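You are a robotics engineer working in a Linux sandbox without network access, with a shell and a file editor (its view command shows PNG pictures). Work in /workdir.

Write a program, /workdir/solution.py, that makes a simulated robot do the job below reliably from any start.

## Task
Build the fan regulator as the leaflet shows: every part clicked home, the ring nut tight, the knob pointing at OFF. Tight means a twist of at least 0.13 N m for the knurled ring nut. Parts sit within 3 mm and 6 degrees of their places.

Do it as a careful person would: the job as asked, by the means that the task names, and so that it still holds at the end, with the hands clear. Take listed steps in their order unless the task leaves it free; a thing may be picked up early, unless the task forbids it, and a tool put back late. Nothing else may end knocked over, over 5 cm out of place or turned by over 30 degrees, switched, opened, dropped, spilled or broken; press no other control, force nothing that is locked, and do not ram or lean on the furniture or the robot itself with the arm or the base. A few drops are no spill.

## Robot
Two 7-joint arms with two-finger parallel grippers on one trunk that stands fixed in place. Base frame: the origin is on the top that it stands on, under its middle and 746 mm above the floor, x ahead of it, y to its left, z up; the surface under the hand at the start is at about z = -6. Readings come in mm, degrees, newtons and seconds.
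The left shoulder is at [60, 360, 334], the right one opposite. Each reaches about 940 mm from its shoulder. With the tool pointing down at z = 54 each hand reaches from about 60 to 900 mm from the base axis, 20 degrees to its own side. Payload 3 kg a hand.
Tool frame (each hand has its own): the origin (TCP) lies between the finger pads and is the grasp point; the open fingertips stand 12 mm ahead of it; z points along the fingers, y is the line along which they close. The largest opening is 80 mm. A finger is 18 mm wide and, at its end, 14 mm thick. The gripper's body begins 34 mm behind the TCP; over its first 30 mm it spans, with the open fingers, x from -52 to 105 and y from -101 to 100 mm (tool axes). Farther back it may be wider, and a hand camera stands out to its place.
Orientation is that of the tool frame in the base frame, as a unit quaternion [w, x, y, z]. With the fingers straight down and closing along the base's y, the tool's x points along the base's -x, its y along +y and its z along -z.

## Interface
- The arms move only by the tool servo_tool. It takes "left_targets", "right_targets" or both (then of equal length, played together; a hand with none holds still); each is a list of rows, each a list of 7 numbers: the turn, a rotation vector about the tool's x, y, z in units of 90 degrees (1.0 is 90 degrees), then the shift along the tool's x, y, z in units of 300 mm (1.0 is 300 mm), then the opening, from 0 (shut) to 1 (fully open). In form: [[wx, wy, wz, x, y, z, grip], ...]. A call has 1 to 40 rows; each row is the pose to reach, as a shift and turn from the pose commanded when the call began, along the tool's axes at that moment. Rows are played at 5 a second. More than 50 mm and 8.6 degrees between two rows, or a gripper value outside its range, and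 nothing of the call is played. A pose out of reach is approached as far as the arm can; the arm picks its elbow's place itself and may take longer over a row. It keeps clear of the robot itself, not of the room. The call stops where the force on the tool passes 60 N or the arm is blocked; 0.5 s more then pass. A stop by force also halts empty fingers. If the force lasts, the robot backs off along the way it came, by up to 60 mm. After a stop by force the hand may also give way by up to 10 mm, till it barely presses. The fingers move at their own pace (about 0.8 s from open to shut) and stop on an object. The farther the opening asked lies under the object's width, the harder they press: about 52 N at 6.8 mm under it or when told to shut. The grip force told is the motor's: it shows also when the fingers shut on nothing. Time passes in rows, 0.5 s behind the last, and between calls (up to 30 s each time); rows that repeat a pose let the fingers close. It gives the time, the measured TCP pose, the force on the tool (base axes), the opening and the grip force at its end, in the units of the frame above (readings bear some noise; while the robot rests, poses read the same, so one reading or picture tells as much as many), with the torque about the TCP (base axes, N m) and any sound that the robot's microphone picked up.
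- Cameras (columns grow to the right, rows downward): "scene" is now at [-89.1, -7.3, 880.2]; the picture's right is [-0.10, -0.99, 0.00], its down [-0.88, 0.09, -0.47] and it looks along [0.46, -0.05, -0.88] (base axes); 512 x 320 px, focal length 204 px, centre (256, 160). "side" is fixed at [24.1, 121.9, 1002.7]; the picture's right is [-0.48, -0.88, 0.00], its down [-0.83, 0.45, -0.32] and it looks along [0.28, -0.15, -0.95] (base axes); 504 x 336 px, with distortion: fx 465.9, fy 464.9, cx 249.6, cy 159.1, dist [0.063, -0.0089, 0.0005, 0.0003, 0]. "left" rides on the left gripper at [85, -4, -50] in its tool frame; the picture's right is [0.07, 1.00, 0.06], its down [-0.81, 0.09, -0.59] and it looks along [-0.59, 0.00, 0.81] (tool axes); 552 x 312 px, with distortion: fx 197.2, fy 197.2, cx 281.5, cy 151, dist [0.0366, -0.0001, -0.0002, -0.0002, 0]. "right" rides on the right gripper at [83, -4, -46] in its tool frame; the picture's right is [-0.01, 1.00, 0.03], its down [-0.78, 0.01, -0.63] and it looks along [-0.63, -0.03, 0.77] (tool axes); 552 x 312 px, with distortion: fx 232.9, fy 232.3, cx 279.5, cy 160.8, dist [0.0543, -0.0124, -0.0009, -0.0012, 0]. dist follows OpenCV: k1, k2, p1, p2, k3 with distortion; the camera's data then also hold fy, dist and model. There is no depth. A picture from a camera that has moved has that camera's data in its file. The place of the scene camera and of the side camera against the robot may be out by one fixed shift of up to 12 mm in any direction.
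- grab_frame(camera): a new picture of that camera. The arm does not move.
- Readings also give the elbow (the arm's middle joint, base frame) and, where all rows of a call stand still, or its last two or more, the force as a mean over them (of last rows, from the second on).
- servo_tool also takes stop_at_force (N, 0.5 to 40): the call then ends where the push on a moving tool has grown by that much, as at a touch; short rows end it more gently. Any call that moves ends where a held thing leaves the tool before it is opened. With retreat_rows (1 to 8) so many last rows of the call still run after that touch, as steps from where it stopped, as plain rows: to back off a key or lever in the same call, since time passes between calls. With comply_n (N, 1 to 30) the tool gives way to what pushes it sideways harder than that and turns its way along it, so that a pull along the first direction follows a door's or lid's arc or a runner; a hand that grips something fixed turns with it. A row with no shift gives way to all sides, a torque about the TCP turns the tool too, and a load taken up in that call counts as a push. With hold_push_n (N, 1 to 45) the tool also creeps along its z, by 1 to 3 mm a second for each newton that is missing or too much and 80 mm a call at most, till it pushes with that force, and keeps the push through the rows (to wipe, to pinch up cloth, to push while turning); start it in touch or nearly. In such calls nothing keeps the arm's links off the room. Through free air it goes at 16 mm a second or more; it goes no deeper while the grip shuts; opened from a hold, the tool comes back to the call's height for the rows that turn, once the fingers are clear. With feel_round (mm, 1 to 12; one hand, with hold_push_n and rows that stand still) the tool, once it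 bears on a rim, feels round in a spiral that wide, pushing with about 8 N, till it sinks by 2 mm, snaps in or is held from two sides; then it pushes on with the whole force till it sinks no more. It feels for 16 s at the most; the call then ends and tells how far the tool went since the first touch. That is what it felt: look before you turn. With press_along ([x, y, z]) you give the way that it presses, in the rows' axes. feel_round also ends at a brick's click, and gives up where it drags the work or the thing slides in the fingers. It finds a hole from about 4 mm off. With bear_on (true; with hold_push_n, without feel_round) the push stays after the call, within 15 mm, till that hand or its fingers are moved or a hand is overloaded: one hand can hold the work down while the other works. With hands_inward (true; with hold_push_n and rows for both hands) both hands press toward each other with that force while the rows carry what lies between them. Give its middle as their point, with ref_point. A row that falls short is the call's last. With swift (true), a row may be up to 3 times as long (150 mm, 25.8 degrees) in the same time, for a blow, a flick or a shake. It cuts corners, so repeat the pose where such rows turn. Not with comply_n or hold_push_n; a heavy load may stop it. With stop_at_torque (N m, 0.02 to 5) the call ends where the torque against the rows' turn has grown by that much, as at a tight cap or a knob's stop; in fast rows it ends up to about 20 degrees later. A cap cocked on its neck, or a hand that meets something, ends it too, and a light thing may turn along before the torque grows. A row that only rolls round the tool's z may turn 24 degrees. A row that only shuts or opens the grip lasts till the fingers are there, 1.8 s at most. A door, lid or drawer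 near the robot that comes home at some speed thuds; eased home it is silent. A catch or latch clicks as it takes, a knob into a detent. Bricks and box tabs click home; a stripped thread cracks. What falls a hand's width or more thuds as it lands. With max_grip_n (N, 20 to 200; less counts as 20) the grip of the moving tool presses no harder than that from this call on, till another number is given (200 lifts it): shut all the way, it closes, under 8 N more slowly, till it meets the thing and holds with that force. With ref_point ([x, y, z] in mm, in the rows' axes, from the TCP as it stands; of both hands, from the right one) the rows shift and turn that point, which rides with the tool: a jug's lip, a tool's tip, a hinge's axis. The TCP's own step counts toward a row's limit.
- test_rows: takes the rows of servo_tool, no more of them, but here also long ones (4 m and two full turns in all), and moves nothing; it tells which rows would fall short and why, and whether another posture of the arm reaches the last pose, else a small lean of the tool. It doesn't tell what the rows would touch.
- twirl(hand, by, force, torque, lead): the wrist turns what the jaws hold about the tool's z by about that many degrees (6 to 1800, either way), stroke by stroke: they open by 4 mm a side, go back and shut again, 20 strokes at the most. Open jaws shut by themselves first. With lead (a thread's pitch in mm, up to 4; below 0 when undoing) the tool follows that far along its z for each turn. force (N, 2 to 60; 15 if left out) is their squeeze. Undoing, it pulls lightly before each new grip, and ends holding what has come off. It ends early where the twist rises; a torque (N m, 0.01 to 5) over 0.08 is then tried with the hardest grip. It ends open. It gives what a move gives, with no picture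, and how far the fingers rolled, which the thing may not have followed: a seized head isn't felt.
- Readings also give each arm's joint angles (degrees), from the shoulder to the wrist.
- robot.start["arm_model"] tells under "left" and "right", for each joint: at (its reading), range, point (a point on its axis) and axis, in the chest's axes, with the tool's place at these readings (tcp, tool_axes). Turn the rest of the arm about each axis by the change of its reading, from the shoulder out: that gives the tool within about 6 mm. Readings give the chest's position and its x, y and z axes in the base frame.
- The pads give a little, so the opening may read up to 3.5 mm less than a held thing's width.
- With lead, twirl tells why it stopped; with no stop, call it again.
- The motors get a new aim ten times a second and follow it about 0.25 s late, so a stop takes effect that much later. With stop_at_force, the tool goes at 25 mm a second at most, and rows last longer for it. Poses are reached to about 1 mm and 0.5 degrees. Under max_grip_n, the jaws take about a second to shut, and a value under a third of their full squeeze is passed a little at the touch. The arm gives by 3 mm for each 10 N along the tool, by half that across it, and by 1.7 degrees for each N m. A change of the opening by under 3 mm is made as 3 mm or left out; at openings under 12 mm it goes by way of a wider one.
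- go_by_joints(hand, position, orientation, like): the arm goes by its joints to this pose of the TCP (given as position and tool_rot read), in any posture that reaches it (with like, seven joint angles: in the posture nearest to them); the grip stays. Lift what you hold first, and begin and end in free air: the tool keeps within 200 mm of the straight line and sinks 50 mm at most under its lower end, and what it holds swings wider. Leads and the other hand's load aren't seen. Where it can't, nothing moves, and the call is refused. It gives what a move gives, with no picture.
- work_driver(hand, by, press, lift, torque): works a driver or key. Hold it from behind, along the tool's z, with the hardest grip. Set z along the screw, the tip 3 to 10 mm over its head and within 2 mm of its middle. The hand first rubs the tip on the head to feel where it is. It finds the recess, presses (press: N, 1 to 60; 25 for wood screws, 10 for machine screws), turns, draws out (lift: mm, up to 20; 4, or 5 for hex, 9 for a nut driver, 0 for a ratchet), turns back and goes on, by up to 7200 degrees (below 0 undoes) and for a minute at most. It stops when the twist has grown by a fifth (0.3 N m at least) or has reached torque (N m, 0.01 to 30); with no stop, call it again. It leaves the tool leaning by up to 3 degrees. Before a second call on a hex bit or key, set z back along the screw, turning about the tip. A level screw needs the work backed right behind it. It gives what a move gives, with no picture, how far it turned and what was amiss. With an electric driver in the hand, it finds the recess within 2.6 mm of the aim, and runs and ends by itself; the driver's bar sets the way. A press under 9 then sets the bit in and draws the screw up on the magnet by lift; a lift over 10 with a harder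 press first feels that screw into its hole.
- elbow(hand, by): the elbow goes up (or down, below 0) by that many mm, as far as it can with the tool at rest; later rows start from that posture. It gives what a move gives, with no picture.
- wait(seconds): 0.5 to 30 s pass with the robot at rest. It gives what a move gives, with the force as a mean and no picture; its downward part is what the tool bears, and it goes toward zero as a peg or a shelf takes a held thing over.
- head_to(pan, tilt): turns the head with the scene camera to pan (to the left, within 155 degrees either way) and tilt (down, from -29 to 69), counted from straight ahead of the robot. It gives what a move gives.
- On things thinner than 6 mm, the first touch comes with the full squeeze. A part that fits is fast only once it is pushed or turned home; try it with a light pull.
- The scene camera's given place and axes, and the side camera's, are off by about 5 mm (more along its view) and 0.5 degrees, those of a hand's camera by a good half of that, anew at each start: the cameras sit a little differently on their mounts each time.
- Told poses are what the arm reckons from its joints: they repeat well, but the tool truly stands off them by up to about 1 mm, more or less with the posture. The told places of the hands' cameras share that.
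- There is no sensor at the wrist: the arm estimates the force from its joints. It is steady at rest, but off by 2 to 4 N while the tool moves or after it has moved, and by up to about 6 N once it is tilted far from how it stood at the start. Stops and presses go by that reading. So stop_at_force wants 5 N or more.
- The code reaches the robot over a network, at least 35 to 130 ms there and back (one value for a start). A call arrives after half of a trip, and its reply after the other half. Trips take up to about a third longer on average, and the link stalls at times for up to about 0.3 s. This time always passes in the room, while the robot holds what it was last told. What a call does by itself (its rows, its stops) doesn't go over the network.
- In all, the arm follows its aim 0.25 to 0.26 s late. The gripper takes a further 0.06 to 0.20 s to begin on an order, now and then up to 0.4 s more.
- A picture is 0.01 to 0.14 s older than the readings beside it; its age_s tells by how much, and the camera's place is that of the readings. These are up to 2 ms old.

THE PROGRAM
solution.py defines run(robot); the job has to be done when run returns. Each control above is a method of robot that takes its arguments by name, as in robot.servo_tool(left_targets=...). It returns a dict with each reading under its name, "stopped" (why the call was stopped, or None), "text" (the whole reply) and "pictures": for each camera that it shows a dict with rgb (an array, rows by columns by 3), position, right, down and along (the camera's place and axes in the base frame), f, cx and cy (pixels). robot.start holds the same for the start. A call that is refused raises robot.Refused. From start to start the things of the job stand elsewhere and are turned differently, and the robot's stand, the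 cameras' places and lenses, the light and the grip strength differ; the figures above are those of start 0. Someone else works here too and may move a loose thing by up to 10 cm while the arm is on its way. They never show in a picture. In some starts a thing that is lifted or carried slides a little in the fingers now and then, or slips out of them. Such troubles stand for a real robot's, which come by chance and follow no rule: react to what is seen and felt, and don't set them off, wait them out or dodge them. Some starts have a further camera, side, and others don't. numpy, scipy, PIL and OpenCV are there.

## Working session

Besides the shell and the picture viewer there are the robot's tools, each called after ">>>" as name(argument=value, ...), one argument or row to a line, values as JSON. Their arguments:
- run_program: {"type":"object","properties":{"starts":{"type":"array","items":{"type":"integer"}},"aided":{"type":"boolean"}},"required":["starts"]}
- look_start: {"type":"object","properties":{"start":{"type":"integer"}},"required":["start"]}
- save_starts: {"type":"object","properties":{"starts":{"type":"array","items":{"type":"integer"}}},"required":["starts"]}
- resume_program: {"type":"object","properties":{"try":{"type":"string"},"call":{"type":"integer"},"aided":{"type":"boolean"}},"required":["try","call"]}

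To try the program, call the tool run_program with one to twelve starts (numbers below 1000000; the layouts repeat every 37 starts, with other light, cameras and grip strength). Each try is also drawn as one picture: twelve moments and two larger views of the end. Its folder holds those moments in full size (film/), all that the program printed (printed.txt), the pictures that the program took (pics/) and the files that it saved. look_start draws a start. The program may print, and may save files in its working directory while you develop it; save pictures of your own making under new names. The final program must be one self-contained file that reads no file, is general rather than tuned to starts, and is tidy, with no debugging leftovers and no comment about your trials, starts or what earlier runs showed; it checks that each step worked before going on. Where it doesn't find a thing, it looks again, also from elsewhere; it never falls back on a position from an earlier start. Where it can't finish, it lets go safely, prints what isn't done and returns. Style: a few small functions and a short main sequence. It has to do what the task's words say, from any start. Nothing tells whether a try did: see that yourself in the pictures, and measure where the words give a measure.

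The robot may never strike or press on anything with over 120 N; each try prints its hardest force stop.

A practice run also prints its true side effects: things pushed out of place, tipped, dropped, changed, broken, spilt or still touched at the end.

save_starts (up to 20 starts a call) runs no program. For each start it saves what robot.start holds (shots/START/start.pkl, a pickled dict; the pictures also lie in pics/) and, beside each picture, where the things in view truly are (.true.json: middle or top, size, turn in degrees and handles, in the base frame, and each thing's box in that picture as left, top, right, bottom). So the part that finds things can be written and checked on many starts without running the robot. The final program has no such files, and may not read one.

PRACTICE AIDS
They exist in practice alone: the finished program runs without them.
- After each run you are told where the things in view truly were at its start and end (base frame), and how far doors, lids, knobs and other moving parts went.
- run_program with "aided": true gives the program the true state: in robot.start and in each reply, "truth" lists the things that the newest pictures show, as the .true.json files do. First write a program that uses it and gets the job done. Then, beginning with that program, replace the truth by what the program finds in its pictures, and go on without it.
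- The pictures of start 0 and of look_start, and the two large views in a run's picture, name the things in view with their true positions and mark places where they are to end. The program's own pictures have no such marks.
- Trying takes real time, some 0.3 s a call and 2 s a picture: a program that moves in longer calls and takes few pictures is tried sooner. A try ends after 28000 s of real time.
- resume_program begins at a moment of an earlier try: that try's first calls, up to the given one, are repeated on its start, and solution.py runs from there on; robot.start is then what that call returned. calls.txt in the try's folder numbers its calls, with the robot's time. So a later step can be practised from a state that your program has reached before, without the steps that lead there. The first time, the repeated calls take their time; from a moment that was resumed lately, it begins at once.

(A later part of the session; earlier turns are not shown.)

```bash
cd /workdir/dev && ls && wc -l *.py | tail -40 && cat lg.sh sp.sh ev.sh mkd.sh mkf.sh
```

```text
__pycache__
a_core.py
b_fit.py
bad.sh
c1.py
c10.py
c11.py
c12.py
c13.py
c2.py
c3.py
c4.py
c5.py
c6.py
c7.py
c8.py
c9.py
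c_kit.py
d1.py
d_move.py
data.py
dbg.py
e1.py
e2.py
e3.py
e4.py
e5.py
e53.py
e54.py
e55.py
e56.py
e57.py
e58.py
e_see.py
ed.py
ev.sh
f_plan.py
fake.py
g_bench.py
h1.py
h2.py
h3.py
h_work.py
i1.py
j3.py
l1.py
lg.sh
lib0.py
m.png
m2.png
meas.py
mk.sh
mkd.sh
mkf.sh
mont.py
n1.py
n2.py
n3.py
nr.py
old
only.py
only2.py
only_nut.py
p1.py
p2.py
p3.py
p4.py
p5.py
p6.py
p7.py
p8.py
p9.py
pk.py
rb.py
resume.txt
s1.py
s2.py
s3.py
s4.py
s5.py
smoke.py
sp.sh
st.py
t1.py
tru.py
undef.py
util.py
v1.py
v2.py
v3.py
w1.py
w2.py
w3.py
w4.py
w5.py
x10.py
x2.py
x3.py
x4.py
x5.py
x6.py
x7.py
x8.py
x9.py
x_nut.py
     9 p2.py
    12 p3.py
    12 p4.py
     6 p5.py
    16 p6.py
    11 p7.py
    11 p8.py
    10 p9.py
    27 pk.py
    24 rb.py
    10 s1.py
    23 s2.py
    20 s3.py
    16 s4.py
    15 s5.py
    34 smoke.py
    17 st.py
     7 t1.py
    10 tru.py
    12 undef.py
    35 util.py
     5 v1.py
     6 v2.py
    13 v3.py
    14 w1.py
     9 w2.py
    25 w3.py
    29 w4.py
    26 w5.py
    21 x10.py
    35 x2.py
    41 x3.py
    32 x4.py
    20 x5.py
    31 x6.py
    26 x7.py
    36 x8.py
    62 x9.py
    40 x_nut.py
  3916 total
#!/bin/bash
cat /workdir/runs/$1*/log.txt | grep -v -E "^True|options" | sed 's/\.0\([],]\)/\1/g; s/  */ /g; s/; the commanded pose[a-z ]*//; s/\[ /[/g' | cut -c1-${2:-260}
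#!/bin/bash
awk -v a=$2 -v b=$3 '$1>=a && $1<=b' /workdir/runs/$1/spy.txt | sed "s/  */ /g; s/\[ /[/g; s/servo_tool //; s/'[a-z]*_targets': //; s/, /,/g" | cut -c1-${4:-230}
#!/bin/bash
for d in /workdir/runs/$1*; do echo "== $(basename $d)"; grep -v stroke $d/log.txt | grep -E "stopped|PARK BY|DRAG|FINGERTIPS|pop|thud|crack|GAVE|NOT FITTED|FAILED|Trace|CLINGS|missed|refused" | sed 's/\.0\([],]\)/\1/g; s/  */ /g; s/; the commanded pose[a-z ]*//; s/\[ /[/g' | cut -c1-170 | head -${2:-14}; done
#!/bin/bash
cd /workdir/dev; cat a_core.py b_fit.py c_kit.py d_move.py e_see.py f_plan.py g_bench.py h_work.py dbg.py > /workdir/solution.py; python undef.py /workdir/solution.py
#!/bin/bash
cd /workdir/dev; cat a_core.py b_fit.py c_kit.py d_move.py e_see.py f_plan.py g_bench.py h_work.py | grep -v '# DEBUG' | python -c "
import sys,re
s=sys.stdin.read(); s=re.sub(r'\n+(# -{20})',r'\n\n\n\1',s); sys.stdout.write(s.rstrip()+'\n')" > /workdir/solution.py; python undef.py /workdir/solution.py; python -m py_compile /workdir/solution.py; wc /workdir/solution.py
```

```bash
cd /workdir/dev && ./lg.sh 056_start1017 220 | head -120
```

```text
mat q0.55 [382.95 124.42 13.45] leaflet q0.36 [634.24 53.48 173.9 ] {}
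calibrated left 10 q0.67 [380.49 122.15 8.79] 0.957 [0.74 -0.16 3.03] {}
calibrated right 10 q0.66 [380.57 121.95 8.75] 0.955 [1.3 0.07 0.9 ] {}
leaflet [634.18 49.41 169.21]
 stock cover [0.96, 0.33, 0.01, 0] @[368.4 -19.2 24.8] tilt 0
 stock circuit board [0.82] @[457.8 314.3 23.2] tilt 0
 stock knob [0.84, 0.03, 0.18, 0.2] @[221.9 -26.2 17.2] tilt 0
 stock rotary switch [0.7] @[397.2 345.5 21.1] tilt 90
 stock dial plate [0.77] @[371.6 -157.5 21.4] tilt 0
 stock large capacitor [0.92, 0.05, 0.01] @[512.3 367.9 14.3] tilt 90
 stock ceramic resistor [1.04, 0.6, 0.58, 0.58] @[227.6 -70.6 12.6] tilt 90
 stock ring nut [0.83, 0.03, 0.09, 0.01] @[162.1 -204.9 1.2] tilt 0
 stock medium capacitor [0.67] @[337.5 163.6 13.1] tilt 90
 stock terminal block [0.9, 0.02, 0.13, 0.17] @[305.6 183.9 13. ] tilt 90
 stock small capacitor [0.89, 0.02, 0.08, 0.02] @[460.8 80.2 11.9] tilt 90
circuit board t132 call 83
 untwist right [52. -15. -30. 69. -9. 124. 18.] 
 locate ['l20', 'l22'] q0.77 a0.89 @[457.8 314. 22.8] tilt 0
 picked left tilt 0->0 cost -7.8 FINAL w 44.8/45.9 t190 call 104
 stopped stopped in row 21 (left hand): the held thing left the tool[410.4 169.7 76.7] [-11.8 11.7 35. 155.1 -24.3 16.3 -4.6]
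 FAILED the part slipped out t196 call 107
 host 3 q0.59/0.59 [-0.1 -0.2] [-0.]
 locate ['l23', 'l25'] q0.25 a0.52 @[426.3 198.9 21.8] tilt 0
 stock cover [0.88, 0.27, 0.02, 0.03] @[368.3 -19.1 24.3] tilt 0
 stock circuit board [0.74] @[428.2 194.4 17.4] tilt 13
 stock knob [0.73, 0.02, 0.06, 0.04] @[222.2 -26. 16.2] tilt 0
 stock rotary switch [0.62] @[397.1 345.6 20.6] tilt 90
 stock dial plate [0.78] @[371.6 -157.2 21.2] tilt 0
 stock large capacitor [1.03, 0.05, 0.03] @[512. 367.9 14.7] tilt 90
 stock ceramic resistor [0.91, 0.52, 0.52, 0.47] @[227.7 -70.5 11.9] tilt 90
 stock ring nut [0.8, 0.01, 0.05, 0.04] @[162.1 -204.9 1.1] tilt 0
 stock medium capacitor [0.65] @[279. 90.5 13.1] tilt 90
 stock terminal block [0.92, 0.03, 0.02, 0.05] @[305.6 184.1 13. ] tilt 90
 stock small capacitor [0.87, 0.04, 0.05, 0.02] @[460.6 80. 12. ] tilt 90
 locate ['r34', 'r36'] q0.81 a0.76 @[428.3 194.2 17.4] tilt 13
 DRAG left [43.47 11.65 0. ] [0.11 -0.05 -5.37] [0. 2.3 2.1] 37
 dragged [43.51 11.65 -6.37] [-1.8 0.3 1. ] 38 None
 locate ['l39', 'l41'] q0.80 a0.68 @[428.2 194.4 17.3] tilt 13
 DRAG left [43.47 11.65 0. ] [-0. 0.29 -4.1 ] [-0.6 1.8 2. ] 42
 dragged [43.3 11.99 -6.1 ] [-1.8 0.5 1.2] 43 None
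 locate ['l44', 'l46'] q0.77 a0.67 @[428.2 194.4 17.2] tilt 13
 DRAG left [43.47 11.65 0. ] [0.19 0.36 -4.86] [-0.9 0.8 2.2] 47
 dragged [43.79 12.36 -6.56] [-3.4 0.8 0.6] 48 None
 locate ['l49', 'l51'] q0.83 a0.71 @[428.2 194.3 17.4] tilt 13
 untwist left [-13. -13. 17. 69. 5. 123. 6.] 
 DRAG right [43.47 11.65 0. ] [0.03 0.03 -5.05] [-0.7 0.5 0.4] 52
 dragged [43.13 11.63 -7.65] [0.4 0.8 3.1] 53 None
 locate ['r54', 'r56'] q0.82 a0.82 @[434.4 194.8 16.2] tilt 12
 DRAG left [43.47 11.65 0. ] [0.05 0.34 -5.21] [-0.8 1.2 2. ] 57
 dragged [43.55 12.34 -6.41] [-2.3 0.2 0.7] 58 None
 locate ['l59', 'l61'] q0.81 a0.77 @[434.3 195.2 16.2] tilt 12
 DRAG left [43.47 11.65 0. ] [-1.22 -0.53 -5.3 ] [-2.1 0.8 1.3] 62
 dragged [42.98 11.77 -6.2 ] [-1.4 0.7 2. ] 63 None
 locate ['l64', 'l66'] q0.81 a0.78 @[434.5 196.4 16.1] tilt 12
 DRAG left [43.47 11.65 0. ] [-0.07 0.17 -5.04] [-0.9 -0.2 1.5] 67
 dragged [43.53 12.07 -6.74] [-3.2 0.1 -0.2] 68 None
 locate ['l69', 'l71'] q0.80 a0.79 @[434.6 197. 16.1] tilt 12
 picked left tilt 12->-0 cost -1.1 w 45.1/45.9 t614 call 344
 put down [0.36 -0.15 -0.09] [-0.6 0.2 1. ] 0.0
 locate ['l72', 'l74'] q0.00 a0.00 none
 FAILED the circuit board is not where it seemed to be t643 call 365
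 host 3 q0.66/0.66 [0.2 0.3] [0.]
 locate ['l75', 'l77'] q0.16 a0.14 @[459. 165.3 16.5] tilt 0
 stock cover [0.89, 0.34, 0.01, 0.01] @[368.4 -18.8 24.5] tilt 0
 stock circuit board [0.83] @[434.7 196.7 16.1] tilt 12
 stock knob [0.73, 0.1, 0.06, 0.04] @[221.9 -26.2 16.9] tilt 0
 stock rotary switch [0.6, 0] @[397.3 345.8 20.4] tilt 90
 stock dial plate [0.83] @[371.7 -157.2 21.2] tilt 0
 stock large capacitor [0.96, 0.01, 0.02] @[512.2 368.1 14.1] tilt 90
 stock ceramic resistor [1.02, 0.53, 0.47, 0.5] @[227.5 -70.8 12.5] tilt 90
 stock ring nut [0.84, 0.03, 0.1, 0.01] @[162.1 -205. 1. ] tilt 0
 stock medium capacitor [0.62] @[279. 90.8 12.9] tilt 90
 stock terminal block [0.89, 0.02, 0.03, 0.04] @[305.5 184.2 13.1] tilt 90
 stock small capacitor [0.77, 0.02] @[460.7 80.1 12.2] tilt 90
 locate ['r86', 'r88'] q0.82 a0.81 @[434.5 196.5 16.1] tilt 12
 picked right tilt 12->-0 cost -1.0 w 45.1/45.8 t749 call 425
 locate ['r89', 'r91'] q0.89 a0.90 @[359.1 282.3 11.4] tilt 0
 picked right tilt 0->0 cost -7.8 FINAL w 44.8/45.8 t793 call 455
 FAILED the hand holds 0 mm instead of 46 mm t797 call 458
 untwist right [33. -13. -17. 70. -5. 123. 14.] 
real 767 cpu 128 pics 92
```

```bash
cd /workdir/dev && cat h_work.py
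```

```text
# ---------------------------------------------------------------- picking up and setting down

def recognise(bench, part, views, place):
    """Measures the part near the place and notes it there if it fits well enough; tells whether it does."""
    sights = bench.sights(views)
    thing, quality = measure(part, sights, bench, place)
    log(" locate", [s.view.arm.side[0] + str(s.view.index) for s in sights][::2], "q%.2f a%.2f" % (quality, agreement(part, thing, sights, bench.screens(part)) if thing else 0), versus(part, thing))  # DEBUG
    least = max(0.36 - 0.04 * sum(doubted is part for doubted, _ in bench.doubts), 0.2)
    least += np.clip(bench.nest.like(MAT).distance(place) - 90, 0, 30) / 120
    if part is TERMINAL and bench.nest.distance(place) < 20:  # It has the board's colour.
        least = 0.5
    if quality < least or agreement(part, thing, sights, bench.screens(part)) < -0.2:
        return False
    if part is NUT and thing.pose[2, 2] < 0:
        thing = thing.at(thing.frame(2 * part.middle) @ FLIPS[1])
    rim = thing.outer(part.shape.edges[:, :3])
    gap = (rim[:, 2] - bench.floor(rim)).min()
    bench.loose[part] = thing.at(shift(-gap * Z) @ thing.pose) if abs(gap) < 2.5 else thing
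    return True


def locate(bench, part):
    """Measures the part from close by, if it can with the arm that is likely to take it."""
    place, rough = bench.loose[part].outer(part.middle), best_move(bench, part, easy_grasps)
    bench.use(rough.arm if rough else bench.active)
    if not recognise(bench, part, look_around(bench, bench.arms, place), place):
        bench.doubts.append((part, place))
        raise Failed(f"the {part.name} is not where it seemed to be")


def look_again(bench, part):
    """Looks for a part that was lost: in its seat if it may have dropped there, then all over the table."""
    seat = bench.seated(part).outer(part.middle)
    views = look_around(bench, [bench.active], seat)
    follow_nest(bench, views)
    if not (part in bench.handled and recognise(bench, part, views, seat)):
        take_stock(bench, views + survey(bench))
    if part not in bench.loose:
        raise Failed(f"the {part.name} is not in sight")


def lower(arm, pose, tolerance):
    """Moves straight to the pose and stops at a touch, which may come early by the tolerance."""
    if not arm.move(pose, 8, stop_at_force=8) and arm.is_at(pose, 4, 4):
        arm.settle(pose)
    if not arm.is_at(pose, tolerance, 4):
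        log("   lower stopped", arm.position - pose[:3, 3], arm.force, arm.reply["stopped"], arm.look().index)  # DEBUG
        raise Failed("the hand met something on its way down")


def rise(bench, arm):
    arm.move(raised(arm.pose, bench.above(arm, arm.pose)[2, 3]), 15)


def check_grip(arm, grasp):
    if not -4.5 < arm.width - grasp.width < (2 if grasp.final else 12):
        raise Failed(f"the hand holds {arm.width:.0f} mm instead of {grasp.width:.0f} mm")


def reach_for(bench, part):
    """Brings a hand over the part for the best move that its arm can follow; gives that move, or None."""
    bench.out_of_reach.clear()
    for _ in range(15):
        move = best_move(bench, part, easy_grasps) or best_move(bench, part, awkward_grasps)
        if not move or bench.go_above(move.arm, move.grasp.pose, move.grasp.opening):
            return move
        bench.out_of_reach.append(move)
    return None


def drag(bench, part):
    """Draws a part that the jaws can't get round into the open."""
    for _, arm, pose, way in sorted(drags(bench, part), key=lambda option: -option[0])[:15]:
        if bench.go_above(arm, pose, 0):
            lower(arm, shift(5 * Z) @ pose, 6)
            arm.move(shift(-5 * Z) @ pose, 2.5, stop_at_force=6)
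            log(" DRAG", arm.side, way, arm.position - pose[:3, 3], arm.force, arm.look().index)  # DEBUG
            arm.move(shift(-1.5 * Z) @ arm.pose)
            arm.move(shift(way) @ arm.pose, 5, stop_at_force=20)
            log("  dragged", arm.position - pose[:3, 3], arm.force, arm.look().index, brief(tru(part)))  # DEBUG
            bench.loose[part] = bench.loose[part].at(shift(way) @ bench.loose[part].pose)
            return rise(bench, arm)
    raise Failed(f"no way to take the {part.name} was found")


def pick_up(bench, part, arm, grasp):
    lower(arm, grasp.pose, 3)
    arm.set_opening(0)
    bench.handled.add(part)
    held = inv(arm.pose) @ grasp.pose @ grasp.held
    arm.load = bench.loose[part].at(placed(grasp.held, [held[0, 3], grasp.held[1, 3], held[2, 3]]))
    log(" picked", arm.side, "tilt %.0f->%.0f cost %.1f" % (angle_between(arm.pose[:3, 2], -Z), grasp.tilt, grasp.cost), "FINAL" * int(grasp.final), "w %.1f/%.1f" % (arm.width, grasp.width), "t%d" % arm.reply["t"], "call", arm.robot.n)  # DEBUG
    check_grip(arm, grasp)


def let_go(bench, arm):
    arm.set_opening(arm.width + 9)
    arm.load = None
    rise(bench, arm)


def carry(bench, arm, poses):
    """Lifts the load and takes it to above the first of the hand's poses that it can reach; gives that pose."""
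    rise(bench, arm)
    for pose in itertools.islice(poses, 12):
        if bench.go_above(arm, pose, arm.opening):
            return pose
    raise Failed("the part can't be carried there")


def put_down(bench, part, arm, poses):
    """Sets the held part down with the hand at one of these poses; again and more firmly if it clings to a pad."""
    pose, load = carry(bench, arm, poses), arm.load
    for depth in (0, 3, 3, 3):
        lower(arm, shift(-depth * Z) @ pose, 14)
        bench.loose[part] = load.at(arm.pose @ load.pose)
        if norm(arm.position - pose[:3, 3]) > 1 or arm.width < 3 or depth: log("  put down", "CLINGS" * bool(depth), arm.position - pose[:3, 3], arm.force, arm.width)  # DEBUG
        let_go(bench, arm)
        arm.set_opening(0)
        if arm.width < 3:
            break
    arm.set_opening(80)


def stage(bench, part, move):
    """Sets the held part down in the open, turned as the move has it."""
    targets = itertools.chain([move.target], (pose for _, pose in set_downs(bench, part, move.grasp, move.arm)))
    put_down(bench, part, move.arm, (target @ inv(move.arm.load.pose) for target in targets))


def recover(bench, part, move):
    """Empties the hand after a mishap: the part goes back where it lay, or else down where it is."""
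    arm = bench.active
    try:
        arm.set_opening(arm.opening)
        if arm.load and arm.width > 3 and not bench.clicked and not arm.is_at(move.grasp.pose, 5, 181):
            put_down(bench, part, arm, [move.grasp.pose])
    except Failed:
        arm.move(shift((bench.floor(arm.position) - arm.position[2]) * Z) @ arm.pose, 8, stop_at_force=8)
    if arm.load:
        let_go(bench, arm)
    rise(bench, arm)


# ---------------------------------------------------------------- seating

# Where a part is offered, from the middle of its seat outward, till it goes in.
OFFERS = np.vstack([np.zeros((2, 2)), circle(2.2)[[0, 6, 2, 8, 4, 10]], np.zeros(2), circle(4.4)])


def refit(thing, views, slack, others=()):
    """The thing fitted where it should be, or farther off if it fits clearly better there; and how well."""
    near, far = (fit(thing, views, slack, (*first, 3, 2, 1.5, 1.5), others) for first in [(), (14, 7)])
    refit.debug = "q%.2f/%.2f" % (near[1], far[1])  # DEBUG
    return far if far[1] > near[1] + 0.1 else near


def follow_load(arm, part, view):
    """Measures how far the part has slid down in the fingers."""
    in_hand = copy.copy(view)
    in_hand.tool = np.eye(4)
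    slack = [0.3, 0.1, 3, 0.3, 3, 4] if part is KNOB else [0.1, 0.1, 3, 0.2, 0.3, 0.2]
    load, quality = refit(arm.load, [in_hand], slack)
    log("  load", view.index, refit.debug, load.outer(part.middle) - arm.load.outer(part.middle), rotvec_of(load.pose @ inv(arm.load.pose)).round(1), versus(part, load.at(view.tool @ load.pose)))  # DEBUG
    if quality < 0.3:
        raise Failed(f"the {part.name} has slipped")
    arm.load = load


def follow_nest(bench, views, least=0.0):
    """Corrects the nest's place by the largest part on it, if that has moved by at least so much."""
    if not views:
        return
    hosts = [bench.seated(part) for part in (COVER, BOARD) if part in bench.fitted] + [bench.nest]
    host, load = hosts[0], bench.active.load
    others = [thing for thing in bench.built() if thing.corners()[:, 2].max() > host.corners()[:, 2].max()]
    others += [load.at(views[0].tool @ load.pose)] if load else []
    found, quality = refit(host, views, [3, 3, 1, 0, 0, 1], others)
    found = placed(found.pose, [*found.position[:2], host.position[2]])
    log("  host", len(views), refit.debug, (found[:2, 3] - host.position[:2]).round(1), rotvec_of(found @ inv(host.pose))[2:].round(1))  # DEBUG
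    if quality > 0.45 and not are_near(found, host.pose, least, least):
        bench.nests = {arm: nest.at(found @ inv(host.pose) @ nest.pose) for arm, nest in bench.nests.items()}


def insert(bench, part, move):
    """Lowers the part into its seat, or the nut to just over its thread.

    Where the part lands on the rim, it is lifted and offered a little aside.
    """
    def hand(*offset):
        return bench.nest.pose @ shift(*offset) @ seat @ inv(arm.load.pose)

    arm, seat, height, rim = move.arm, inv(bench.nest.pose) @ move.target, part.lead, 3.8
    carry(bench, arm, [hand(0, 0, 0)])
    check_grip(arm, move.grasp)
    view = arm.look()
    follow_load(arm, part, view)
    follow_nest(bench, [view], least=1.5)
    for x, y in OFFERS:
        lower(arm, hand(x, y, height), 4)
        arm.move(hand(x, y, 13.5 if part is NUT else -8), 2.5, stop_at_force=6)
        check_grip(arm, move.grasp)
        height = arm.position[2] - hand(0, 0, 0)[2, 3]
        log("  touch", (inv(bench.nest.pose) @ arm.pose @ arm.load.pose - seat)[:3, 3].round(1), arm.force, *bench.sounds, arm.look().index, versus(part, bench.seated(part)))  # DEBUG
        if bench.clicked or height < (16.5 if part is NUT else rim - 1.5):
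            return
        arm.move(shift(3 * Z) @ arm.pose)
        rim, height = np.clip(height, rim, 5), height + 2.5
    raise Failed(f"the {part.name} does not go into its seat")


def press(bench, part):
    """Pushes down till the part clicks or the push is firm, then eases off. The arm gives 0.3 mm a newton."""
    arm, firm = bench.active, 20 if part is DIAL else 54
    trace = []  # DEBUG
    for _ in range(16):
        step = min(0.3 * (firm + 4 - arm.force[2]), 2.5)
        if bench.clicked or arm.force[2] > firm or arm.move(shift(-step * Z) @ arm.pose, 1.5):
            break
        trace.append("%.1f/%.0f" % (arm.position[2], arm.force[2]))  # DEBUG
    for _ in range(4):
        if arm.force[2] > 7:
            arm.move(shift(0.3 * (arm.force[2] - 3) * Z) @ arm.pose, 2)
    log("  press", *trace[:1], *trace[-2:], *arm.sounds or ["NO CLICK"])  # DEBUG


def press_with_fingertips(bench, part):
    """Presses on the part's top: on the switch's shaft with one finger, on the board and the cover from beside it."""
    arm, top = bench.active, bench.seated(part).outer([0, 5, part.shape.high[2]] if part is SWITCH else 2 * part.middle)
    arm.opening = 0 if part.small else 34
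    log("  FINGERTIPS", part.name)  # DEBUG
    poses = [hand_pose(top, bearing(bench.nest.pose[:3, 0]) + yaw) for yaw in (0, 180)]
    pose = carry(bench, arm, sorted(poses, key=arm.strain))
    lower(arm, shift(20 * Z) @ pose, 3)
    arm.move(pose, 2.5, stop_at_force=6)
    press(bench, part)
    rise(bench, arm)


def mend(bench):
    """After something was heard to pop loose, presses on each fitted part that can still be reached."""
    hidden = {COVER: set(PARTS[:PARTS.index(COVER)]) - {SWITCH}, DIAL: {COVER}, NUT: {NUT}, KNOB: {SWITCH}}
    for part in bench.fitted:
        if not any(part in hidden.get(other, ()) for other in bench.fitted):
            bench.sounds.clear()
            press_with_fingertips(bench, part)


def wind_back(arm, pose):
    """Opens the jaws and turns them round the nut to the pose."""
    arm.set_opening(NUT.size[0] + 8)
    arm.play(arm.sweep(arm.pose, placed(pose, arm.position)))
    arm.raise_elbow()
    lower(arm, pose, 5)


def holds_twist(arm, pose, lead):
    """Twists the nut with about twice the torque asked for; tells whether it withstands that."""
    wind_back(arm, pose)
    reply = arm.call("twirl", hand=arm.side, by=80, force=30, torque=0.25, lead=lead)
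    log("  twirl", reply.get("fingers rolled"), (reply["stopped"] or "")[-30:], arm.position - pose[:3, 3], arm.force, arm.joints[2], *arm.sounds, arm.look().index, brief(tru(NUT)))  # DEBUG
    if "come off" in str(reply["stopped"]):
        arm.sounds.append("pop")
    return "torque asked for" in str(reply["stopped"])


def screw_on(bench, arm):
    """Lets the nut settle on its thread, runs it down and tightens it; tells whether it is tight.

    The grip is light, and the hand turns about the middle of the base's play, so as not to lever the switch out.
    """
    def hand(roll, height):
        return hand_pose([*axis[:2], max(height, lowest)], bearing(axis - arm.shoulder) - 45 * arm.sign - roll)

    play = bench.middles[arm] - bench.nest.position
    axis = bench.nest.position + np.clip(play, -1.5, 1.5) * (norm(play[:2]) < 2.8)
    lowest = (bench.seated(NUT).pose @ inv(arm.load.pose))[2, 3] + 0.8
    height, lead = min(arm.position[2], lowest + 8), 1.5 * arm.load.scale
    wind_back(arm, hand(-15, height))
    arm.set_opening(0, most_squeeze=20)  # A grip across the others draws the base to the hand's axis.
    for _ in range(20):
        wind_back(arm, hand(-105, height))
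        arm.set_opening(0, most_squeeze=20)
        height -= lead * 210 / 360
        arm.play(arm.sweep(arm.pose, hand(105, height - 0.3)))
        log("  stroke", (arm.reply["stopped"] or "")[:70], arm.position - hand(0, height)[:3, 3], arm.force, arm.width, arm.joints[::2], *arm.sounds, arm.look().index, brief(tru(NUT)))  # DEBUG
        if height < lowest and all(holds_twist(arm, hand(0, lowest), lead) for _ in range(2)):
            return True
    return False


def inspect(bench, part):
    """Measures the nest and the part on it from several sides; gives the part's pose against its seat."""
    views = look_around(bench, [bench.active], bench.seated(part).outer(2 * part.middle))
    if not views:
        raise Failed(f"the {part.name} can't be seen")
    if part not in (BOARD, COVER):
        follow_nest(bench, views)
    found, quality = refit(bench.loose[part], views, [1, 1, 3, 2, 2, 5], bench.built())
    if part is KNOB:
        found, quality = refined(part, found, views, bench.built())
    log("  inspect", views[0].index, refit.debug, (found.position - bench.seated(part).position).round(1), rotvec_of(inv(bench.nest.pose) @ found.pose).round(1), *bench.sounds, versus(part, found))  # DEBUG
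    bench.loose[part] = found
    return views, quality


def sits_right(bench, part):
    """Whether the part was measured in its seat and pointing the right way."""
    off = inv(bench.seated(part).pose) @ bench.loose[part].pose
    yaw = 0 if part is NUT else min(abs(bearing((off @ spin)[:3, 0])) for spin in part.ways_round)
    return norm(off[:3, 3]) < 2.5 and angle_between(off[:3, 2], Z) < 3.5 and yaw < 3


def confirm(bench, part, fast):
    """Looks whether the part is in its seat, presses it home if it isn't fast yet, and notes it as fitted."""
    views, quality = inspect(bench, part)
    seated = quality > 0.3 and sits_right(bench, part) or bench.clicked and part not in (DIAL, NUT, KNOB)
    if seated and not fast and part is not NUT:
        press_with_fingertips(bench, part)
        fast = "snap" in bench.sounds
    if seated and fast:
        del bench.loose[part]
        bench.fitted.append(part)
        if part in (BOARD, COVER):
            follow_nest(bench, views)
        if "pop" in bench.sounds:
            mend(bench)
    log("  FITTED" if part in bench.fitted else "  NOT FITTED", "seated" if seated else "UNSEATED")  # DEBUG


def mount(bench, part, move):
    """Seats the held part and makes it fast. A nut or knob that is on the shaft already is only turned."""
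    arm = move.arm
    if part.round and norm(bench.nest.inner(bench.loose[part].position)[:2]) < 3:
        arm.play(arm.sweep(arm.pose, placed(move.target @ inv(arm.load.pose), arm.position)))
    else:
        insert(bench, part, move)
    if part is NUT:
        fast = screw_on(bench, arm)
    else:
        press(bench, part)
        fast = bench.clicked or part is DIAL
    bench.loose[part] = bench.seated(part)
    let_go(bench, arm)
    confirm(bench, part, fast)


# ---------------------------------------------------------------- the job

STEPS = 12  # How often a part may be taken up, to stand it up, to seat it or after a mishap.


def advance(bench, part):
    """Finds the part and takes it one step nearer to its seat."""
    move, lost = None, part not in bench.loose
    try:
        if lost:
            look_again(bench, part)
        locate(bench, part)
        if lost and part not in (DIAL, NUT) and sits_right(bench, part):
            confirm(bench, part, bench.clicked)
        elif move := reach_for(bench, part):
            bench.tried.append(move)
            pick_up(bench, part, move.arm, move.grasp)
            (mount if move.grasp.final else stage)(bench, part, move)
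        else:
            drag(bench, part)
    except Failed as failure:
        print(f"Looking again: {failure}.")
        log(" FAILED", failure, "t%d" % bench.active.reply["t"], "call", bench.active.robot.n, *bench.sounds)  # DEBUG
        recover(bench, part, move)
        bench.loose.pop(part, None)


def build(bench):
    for arm in bench.arms:
        lifted = raised(arm.pose, 320)
        arm.play(through(arm.pose, [lifted, shift(min(540 - lifted[0, 3], 0) * X) @ lifted]))
        park(bench, arm)
    find_kit(bench)
    for part in PARTS:
        TAG[0] = part.name; log(part.name, "t%d" % bench.active.reply["t"], "call", bench.active.robot.n)  # DEBUG
        bench.sounds.clear()
        bench.tried.clear()
        for _ in range(STEPS):
            if part not in bench.fitted:
                advance(bench, part)
        if part not in bench.fitted and KEEP_GOING: log("GAVE UP", part.name); continue  # DEBUG
        if part not in bench.fitted:
            raise Failed(f"the {part.name} could not be fitted")


def run(robot):
    bench = Bench(robot)
    try:
        build(bench)
    except Failed as failure:
        print(f"Stopped: {failure}. Not fitted:", ", ".join(part.name for part in PARTS if part not in bench.fitted))
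    with contextlib.suppress(Failed):
        park(bench, bench.active)
```

```bash
cd /workdir/dev && cat g_bench.py f_plan.py
```

```text
# ---------------------------------------------------------------- the bench

class Bench:
    """What is known of the things on the table. One arm works at a time, by its own measure of the nest."""

    def __init__(self, robot):
        self.sounds = []  # What was heard since work on the present part began.
        self.arms = [Arm(robot, side, self.sounds) for side in ("right", "left")]
        self.active, self.leaflet, self.stand = self.arms[0], None, Thing(STAND, np.eye(4))
        self.nests, self.middles = {}, {}  # For each arm: where the base is, and where it was at first.
        self.loose, self.handled, self.fitted, self.walls = {}, set(), [], []
        self.survey_offsets = itertools.cycle(np.array([(0, 0, 0), (25, 60, 25), (10, -60, 50)]))
        self.tried, self.out_of_reach = [], []  # Moves made with the present part, and that an arm couldn't follow.
        self.doubts = []  # Parts and places where a close look didn't find them.

    @property
    def nest(self):
        return self.nests[self.active]

    @property
    def clicked(self):
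        return self.sounds.count("snap") > self.sounds.count("pop")

    def seated(self, part):
        return Thing(part.shape, self.nest.frame(part.seat), self.nest.scale)

    def built(self):
        return [self.nest] + [self.seated(part) for part in self.fitted]

    def lying(self, without=None):
        return [thing for part, thing in self.loose.items() if part is not without]

    def screens(self, part=None):
        """The things that may hide a part."""
        return [self.nest.like(MAT), *self.built(), *self.lying(part)]

    def standing(self, without=None):
        """Everything that stands on the table or the mat."""
        return [self.nest.like(RESTS), self.stand, self.leaflet.like(LEAFLET_ROOM), *self.lying(without), *self.built()]

    def obstacles(self, without=None):
        return [self.nest.like(TABLE), self.nest.like(MAT), *self.walls, *self.standing(without)]

    def floor(self, points):
        """The height of the table, the mat or what is built on it, under each point."""
        heights = height_map(self.nest, tuple(self.fitted))
        cells = np.clip(np.round(self.nest.inner(points)[..., :2] + 600).astype(int), 0, 1199)
        return self.nest.position[2] + self.nest.scale * heights[cells[..., 1], cells[..., 0]]

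    def ceiling(self, point):
        """The height above which the hand and its load pass over everything near the point."""
        near = [thing for thing in self.built() + self.lying() if norm((thing.position - point)[:2]) < 65]
        return max(thing.corners()[:, 2].max() for thing in [self.nest.like(HEADROOM), *near]) + 11

    def above(self, arm, pose):
        return shift((self.ceiling(pose[:3, 3]) - swept_points(arm, pose)[:, 2].min()) * Z) @ pose

    def airspace(self):
        return [self.nest.like(HEADROOM), *self.obstacles()] if self.leaflet else []

    def use(self, arm):
        if arm is not self.active or abs(arm.joints[2]) > 60:
            park(self, self.active)
        self.active = arm

    def go(self, arm, pose, onward=()):
        self.use(arm)
        return travel(self, arm, pose, onward)

    def go_above(self, arm, pose, opening):
        """Takes the hand to above the pose, if it can go down to it from there."""
        arm.opening = opening
        return self.go(arm, self.above(arm, pose), [pose])

    def sights(self, views):
        clutter = [self.leaflet, self.stand, self.stand.like(PLATES), *self.built()]
        return [Sight(view, self.nests[view.arm], clutter) for view in views]


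@functools.lru_cache(maxsize=1)
def height_map(nest, fitted):
    """Heights over the nest's frame, a cell to the millimetre."""
    solids = [MAT.corners[0] * [0.997, 0.992, 1], *RESTS.corners, *NEST.corners]
    solids += [part.shape.corners[0] + part.seat for part in fitted]
    heights = np.full((1200, 1200), -12.0)
    for corners in sorted(solids, key=lambda corners: corners[-1, 2]):
        cv2.fillConvexPoly(heights, np.round(corners[:len(corners) // 2, :2] + 600).astype(np.int32), corners[-1, 2])
    return heights


def survey(bench):
    """Pictures of the whole table from both hands; each survey takes them from other places."""
    views, offset = [], next(bench.survey_offsets)
    for arm in sorted(bench.arms, key=lambda arm: arm is not bench.active):
        arm.opening = 80
        for x, y, tilt in [(390, 370, 20), (285, 370, 42), (245, 120, 35), (390, 120, 20)]:
            if bench.go(arm, hand_pose(offset + [x, 40 + y * arm.sign, 290], 0, tilt) @ shift(-arm.mount[:3, 3])):
                views.append(arm.look())
    if not views:
        raise Failed("no hand got to look at the table")
    return views


def calibrate(bench, arm, views):
    """Measures the nest, the kit's scale and how the arm's camera truly sits on its hand."""
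    bench.use(arm)
    nest, views = bench.nest, [view for view in views if view.arm is arm]
    for side in (1, -1):
        for yaw in (60, -90):
            heading = bearing(nest.position - arm.shoulder) + side * arm.sign * yaw
            if bench.go(arm, hand_pose(nest.position, heading, 35) @ shift(-88 * Z)):
                views.append(arm.look())
        views += look_around(bench, [arm], nest.outer(12 * Z), 4)
        arm.mount = arm.told_mount
        found, quality = fit(nest, views, [5, 5, 5, 0, 0, 2, 0.03, 5, 3, 5, 0.4, 0.4, 0.4], (16, 8, 5, 3, 2, 1.5, 1.5))
        log("calibrated", arm.side, len(views), "q%.2f" % quality, found.position, round(found.scale, 3), arm.mount[:3, 3] - arm.told_mount[:3, 3], TRUTH and brief(TRUTH.get("regulator base")))  # DEBUG
        if quality > 0.42:
            bench.nests[arm], bench.middles[arm] = found, found.position
            return
    raise Failed("the regulator's base was not found")


def measure_bench(bench, views):
    """Finds the mat and the leaflet in the views, then measures the nest from close by."""
    mat, mat_quality = find_mat(views)
    leaflet, leaflet_quality = find_leaflet(views, mat.like(NEST))
    log("mat q%.2f" % mat_quality, mat.position, "leaflet q%.2f" % leaflet_quality, leaflet.outer([0, 193, 0]), TRUTH and brief(TRUTH.get("fan regulator leaflet")))  # DEBUG
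    if min(mat_quality, leaflet_quality) < 0.2:
        raise Failed("the kit's mat and leaflet were not found")
    bench.nests, bench.leaflet = dict.fromkeys(bench.arms, mat.like(NEST)), leaflet
    bench.walls = [Thing(WALLS, mat.pose)]
    for arm in sorted(bench.arms, key=lambda arm: arm is not bench.active):
        calibrate(bench, arm, views)
    bench.leaflet, _ = find_leaflet(views, bench.nest)
    log("leaflet", bench.leaflet.outer([0, 193, 0]))  # DEBUG


def take_stock(bench, views):
    """Notes roughly where each loose part lies, the large ones first so that they aren't taken for small ones."""
    sights, bench.loose = bench.sights(views), {}
    for part in sorted(set(PARTS) - set(bench.fitted), key=lambda part: -part.size.prod()):
        thing = search(part, sights, bench)
        if thing:
            bench.loose[part] = thing
        log(" stock", part.name, [round(float(o[0]), 2) for o in search.debug[1:]], versus(part, thing))  # DEBUG


def find_kit(bench):
    """Finds the nest and the parts round it, looking again from elsewhere if need be."""
    for _ in range(4):
        try:
            views = survey(bench)
            measure_bench(bench, views)
            return take_stock(bench, views)
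        except Failed as failure:
            print(f"Looking again: {failure}.")
    raise Failed("the kit was not found")


# ---------------------------------------------------------------- planning grasps

TILT_RANGE = (-25, 50)
PAD = np.array(list(itertools.product(np.arange(-8.5, 9), [0], np.arange(-5.5, 12))))
PAD_SHIFTS = np.array(sorted(itertools.product(np.arange(-16, 16.1, 0.4), [0], np.arange(-30, 4, 0.4)), key=norm))

# Held is the part's pose in the shut hand, tilt that of the hand as it sets the part down.
Grasp = collections.namedtuple("Grasp", "cost pose opening held width tilt final")
Move = collections.namedtuple("Move", "arm grasp target")


def closing_lines(part, thing):
    """The roughly level lines along which the jaws can close on the part."""
    x, y, z = thing.pose[:3, :3].T
    lines = [x, y, z]
    if part.round:
        level = unit(np.cross(z, Z)) if abs(z[2]) < 0.97 else x
        lines = [apply(turn(angle * z), level) for angle in range(0, 180, 15)] + [z]
    return [sign * line for line in lines for sign in (1, -1) if abs(line[2]) < 0.6]


def turnings(part, thing, hand):
    """The faces that this hand can bring uppermost, with its tilt at setting down and the angle left to topple."""
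    closing, axis = hand[:3, 1], thing.pose[:3, 2]
    first = axis if abs(closing @ axis) < 0.5 else unit(Z - closing[2] * closing) if part.round else thing.pose[:3, 0]
    for quarter in range(4):
        face = apply(turn(90 * quarter * closing), first)
        wanted = bearing([-face @ hand[:3, 2], face @ hand[:3, 0]])
        tilt, leeway = np.clip(wanted, *TILT_RANGE), 16
        if part is SWITCH and face @ axis > 0.99:  # It may lean on its shaft, and then has farther to turn.
            tilt, leeway = np.clip(wanted - 20, tilt, 66), 26
        if abs(wanted - tilt) < leeway and (face @ axis > axis[2] + 0.1 or face[2] > 0.7):
            yield face, tilt, abs(wanted - tilt)


def grasp_on(part, thing, hand, aim, margins):
    """The hand's pose with the pads as near the aim as the fingertips' margins allow, and the area that they hold."""
    corners = thing.outer(part.shape.corners[0])
    places, allowed = aim + (PAD_SHIFTS - 3 * Z) @ hand[:3, :3].T, True
    for up, margin in margins:
        allowed &= places @ up - abs(up @ hand[:3, :3]) @ [9, 0, 12] >= (corners @ up).min() + margin
    pose = placed(hand, places[allowed.argmax()])
    pad = apply(pose, PAD + (np.ptp(corners @ hand[:3, 1]) / 2 - 0.7) * Y)
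    return pose, np.sum(thing.distance(pad) < 0) * allowed.any()


def square_grasps(part, thing, offsets=(0,)):
    """Ways to hold the part squarely; those that stand it up cost less, and those that can seat it least."""
    corners, (_, lengthwise, axis) = thing.outer(part.shape.corners[0]), thing.pose[:3, :3].T
    for closing, tilt in itertools.product(closing_lines(part, thing), (0, 15, -15, 32, *TILT_RANGE, 57)):
        level = hand_pose([0, 0, 0], bearing(closing) - 90)
        hand = turn(swing(level[:3, 1], closing)) @ level @ turn(tilt * Y)
        length, width, height = np.ptp(corners @ np.c_[level[:3, 0], closing, Z], axis=0)
        ready = (axis[2] > 0.99 and abs(tilt) < (40 if part in (BOARD, DIAL) else 6)
                 and (abs(closing @ lengthwise) > 0.99 or part.round or part is DIAL))
        for (face, end_tilt, topple), final, rise, offset in itertools.product(
                turnings(part, thing, hand), {False, ready}, {0, 3, 6, max(height - 7, 0)}, offsets):
            free = part.free if final else max(0.8, 1.25 * (end_tilt - TILT_RANGE[1]))
            margins = [(Z, min(0.8, part.free) + rise), (-(hand @ turn(-end_tilt * Y))[:3, 2], free)]
            pose, area = grasp_on(part, thing, hand, thing.outer(part.middle) + offset * length * level[:3, 0], margins)
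            if area >= 22 and width < 72:
                cost = (abs(tilt) / 60 + 20 / area + rise / 10 + 3 * abs(offset) + abs(closing[2])
                        + max(topple - 16, 0) / 8 + max(end_tilt - TILT_RANGE[1], 0) / 20 - 4 * (face @ axis + final))
                yield Grasp(cost, pose, min(width + 16, 80), inv(pose) @ thing.pose, width, end_tilt, final)


def easy_grasps(part, thing):
    for grasp in square_grasps(part, thing):
        yield from (grasp, grasp._replace(cost=grasp.cost + 0.3, opening=grasp.width + 8))


def awkward_grasps(part, thing):
    """Ways to get the part out of a corner: the jaws come off its middle or askew, and square it as they shut."""
    corners, middle = thing.outer(part.shape.corners[0]), thing.outer(part.middle)
    yaws = [0] if part.round and abs(thing.pose[2, 2]) > 0.97 else (0, 15, -15, 30, -30, 45)
    rolls = (0, 10, -10, 18, -18) if np.ptp(corners[:, 2]) > 20 else [0]
    for grasp in square_grasps(part, thing, (0, 0.13, -0.13, 0.26, -0.26)):
        carried_level = abs(angle_between(grasp.pose[:3, 2], -Z) - abs(grasp.tilt)) < 8 and not grasp.final
        for yaw, roll in itertools.product(yaws, rolls) if carried_level else [(0, 0)]:
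            pose = shift(middle) @ turn(yaw * Z) @ turn(roll * grasp.pose[:3, 0]) @ shift(-middle) @ grasp.pose
            span = np.ptp(corners @ pose[:3, 1])
            for aside, room in [(0, 14), (0, 7)] + [(side * aside, 7) for aside in (12, 25) for side in (1, -1)]:
                if span + room + 2 * abs(aside) <= 81:
                    yield grasp._replace(cost=grasp.cost + abs(yaw) / 60 + abs(roll) / 20 + abs(aside) / 25 + 4 / room,
                                         pose=pose @ shift(aside * Y), opening=min(span + room + 2 * abs(aside), 80))


def effort(arm, pose, opening, obstacles):
    """The arm's strain in lowering the hand to the pose; infinite where the hand doesn't fit there."""
    points = hand_points(arm, pose, opening)
    points[(points - pose[:3, 3]) @ pose[:3, 2] > 0, 2] += 2.3  # The fingertips may come near the ground.
    if not is_clear(points, obstacles, 2.5):
        return np.inf
    return max(arm.strain(pose), arm.strain(shift(60 * Z) @ pose))


def stages(bench, part, arm):
    """Free places on the mat, the roomiest and handiest first."""
    radius = norm(part.shape.high - part.shape.low) / 2
    spots = bench.nest.outer(np.mgrid[-280:281:20, radius - 120:100 - radius:15, :1].T.reshape(-1, 3))
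    room = np.min([thing.distance(spots + 5 * Z) for thing in bench.standing()], 0) - radius
    score = np.minimum(room, 50) - norm(spots[:, :2] - [330, 60 * arm.sign], axis=1) / 10
    for _ in range(6):
        spot = spots[score.argmax()]
        score[norm(spots - spot, axis=1) < 50] = -np.inf
        yield spot


def set_downs(bench, part, grasp, arm):
    """Efforts and poses in which this grasp can set the part down so that the hand can take it further."""
    others = bench.obstacles(without=part)
    for spot, yaw in itertools.product(stages(bench, part, arm), range(0, 360, 30)):
        there = bench.loose[part].at(hand_pose(spot, yaw, grasp.tilt) @ grasp.held)
        there = there.at(shift(spot - [*there.outer(part.middle)[:2], there.corners()[:, 2].min()]) @ there.pose)
        strain, (x, _, z) = effort(arm, there.pose @ inv(grasp.held), grasp.width + 20, others), there.pose[:3, :3].T
        if strain < 0.6 and is_clear(there.outer(part.shape.edges[:, :3]), bench.standing(part), 6) and any(
                all(effort(arm, hand_pose(spot + off, bearing(way), tilt), part.size[1] + 16, others) < 0.6
                    for off in ring(outline(16, 16), 16))
                for way, tilt in ([(x, 0), (-x, 0)] if abs(z[2]) > 0.7 else zip((-z, z), TILT_RANGE))):
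            yield strain, there.pose


def seats(bench, part, grasp, arm):
    """Efforts and poses in which this grasp can seat the part. The nut goes on with the wrist straight."""
    seat = bench.seated(part).pose
    if part is NUT:
        seat = seat @ turn((bearing(seat[:3, 3] - arm.shoulder) - bearing(-(seat @ inv(grasp.held))[:3, 0])) * Z)
    others = bench.obstacles(without=part)[:-len(bench.built())]
    for spin in part.ways_round:
        strain = effort(arm, seat @ spin @ inv(grasp.held), grasp.width + 8, others)
        yield (10 if part is NUT else 3) * strain, seat @ spin


def reluctance(bench, arm, pose):
    """What it costs to change arms, and to come in a way that was tried on this part before."""
    if any(move.arm is arm and are_near(move.grasp.pose, pose, 2, 4) for move in bench.out_of_reach):
        return np.inf
    tried = [move.grasp.pose for move in bench.tried + bench.out_of_reach
             if move.arm is arm and are_near(move.grasp.pose, pose, 25, 181)]
    return 0.5 * (arm is not bench.active) + sum(
        are_near(old, pose, 15, 12) + 0.7 * (angle_between(old[:3, 2], pose[:3, 2]) < 8) for old in tried)


def best_move(bench, part, grasps):
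    """The best of the grasps' ways to bring the part a step nearer to its seat, or None."""
    choice, least, served, obstacles = None, np.inf, set(), bench.obstacles()
    for grasp, arm in itertools.product(sorted(grasps(part, bench.loose[part]), key=lambda g: g.cost), bench.arms):
        kind = arm, grasp.pose[:3, :3].tobytes(), grasp.tilt, grasp.final
        if kind in served or grasp.cost > least:
            continue
        cost = grasp.cost + effort(arm, grasp.pose, grasp.opening, obstacles)
        cost += reluctance(bench, arm, grasp.pose) if cost < least else 0
        if cost < least:
            served.add(kind)
            for strain, target in itertools.islice((seats if grasp.final else set_downs)(bench, part, grasp, arm), 2):
                if cost + strain < least:
                    choice, least = Move(arm, grasp, target), cost + strain
    return choice


def drags(bench, part):
    """Ways to drag the part into the open: room to spare, arm, pose with the shut fingertips on the part, shift."""
    def room(points):
        return min(other.distance(points).min() for other in bench.standing(part))

    thing, others = bench.loose[part], bench.obstacles(without=part)
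    rim = thing.outer(part.shape.edges[::3, :3]) + 2 * Z
    ways = [way for way in ring(circle(90), 0)
            if is_clear(np.vstack([rim + k * way / 4 for k in (1, 2, 3, 4)]), others, 0)]
    ways = sorted(ways, key=lambda way: -room(rim + way) - 0.02 * way @ np.mean(ways, 0))
    top = np.r_[thing.outer(part.middle)[:2], thing.outer(part.shape.corners[0])[:, 2].max()]
    for way, arm, yaw, tilt in itertools.product(ways[:1], bench.arms, range(0, 360, 10), (20, 35, 48, 56)):
        pose = hand_pose(top, yaw, tilt) @ shift(9, 0, -12)
        strain = max(effort(arm, there, 0, others) for there in (pose, shift(way) @ pose))
        if strain < np.inf:
            yield min(room(hand_points(arm, pose, 0)), 30) - 10 * strain, arm, pose, way
```

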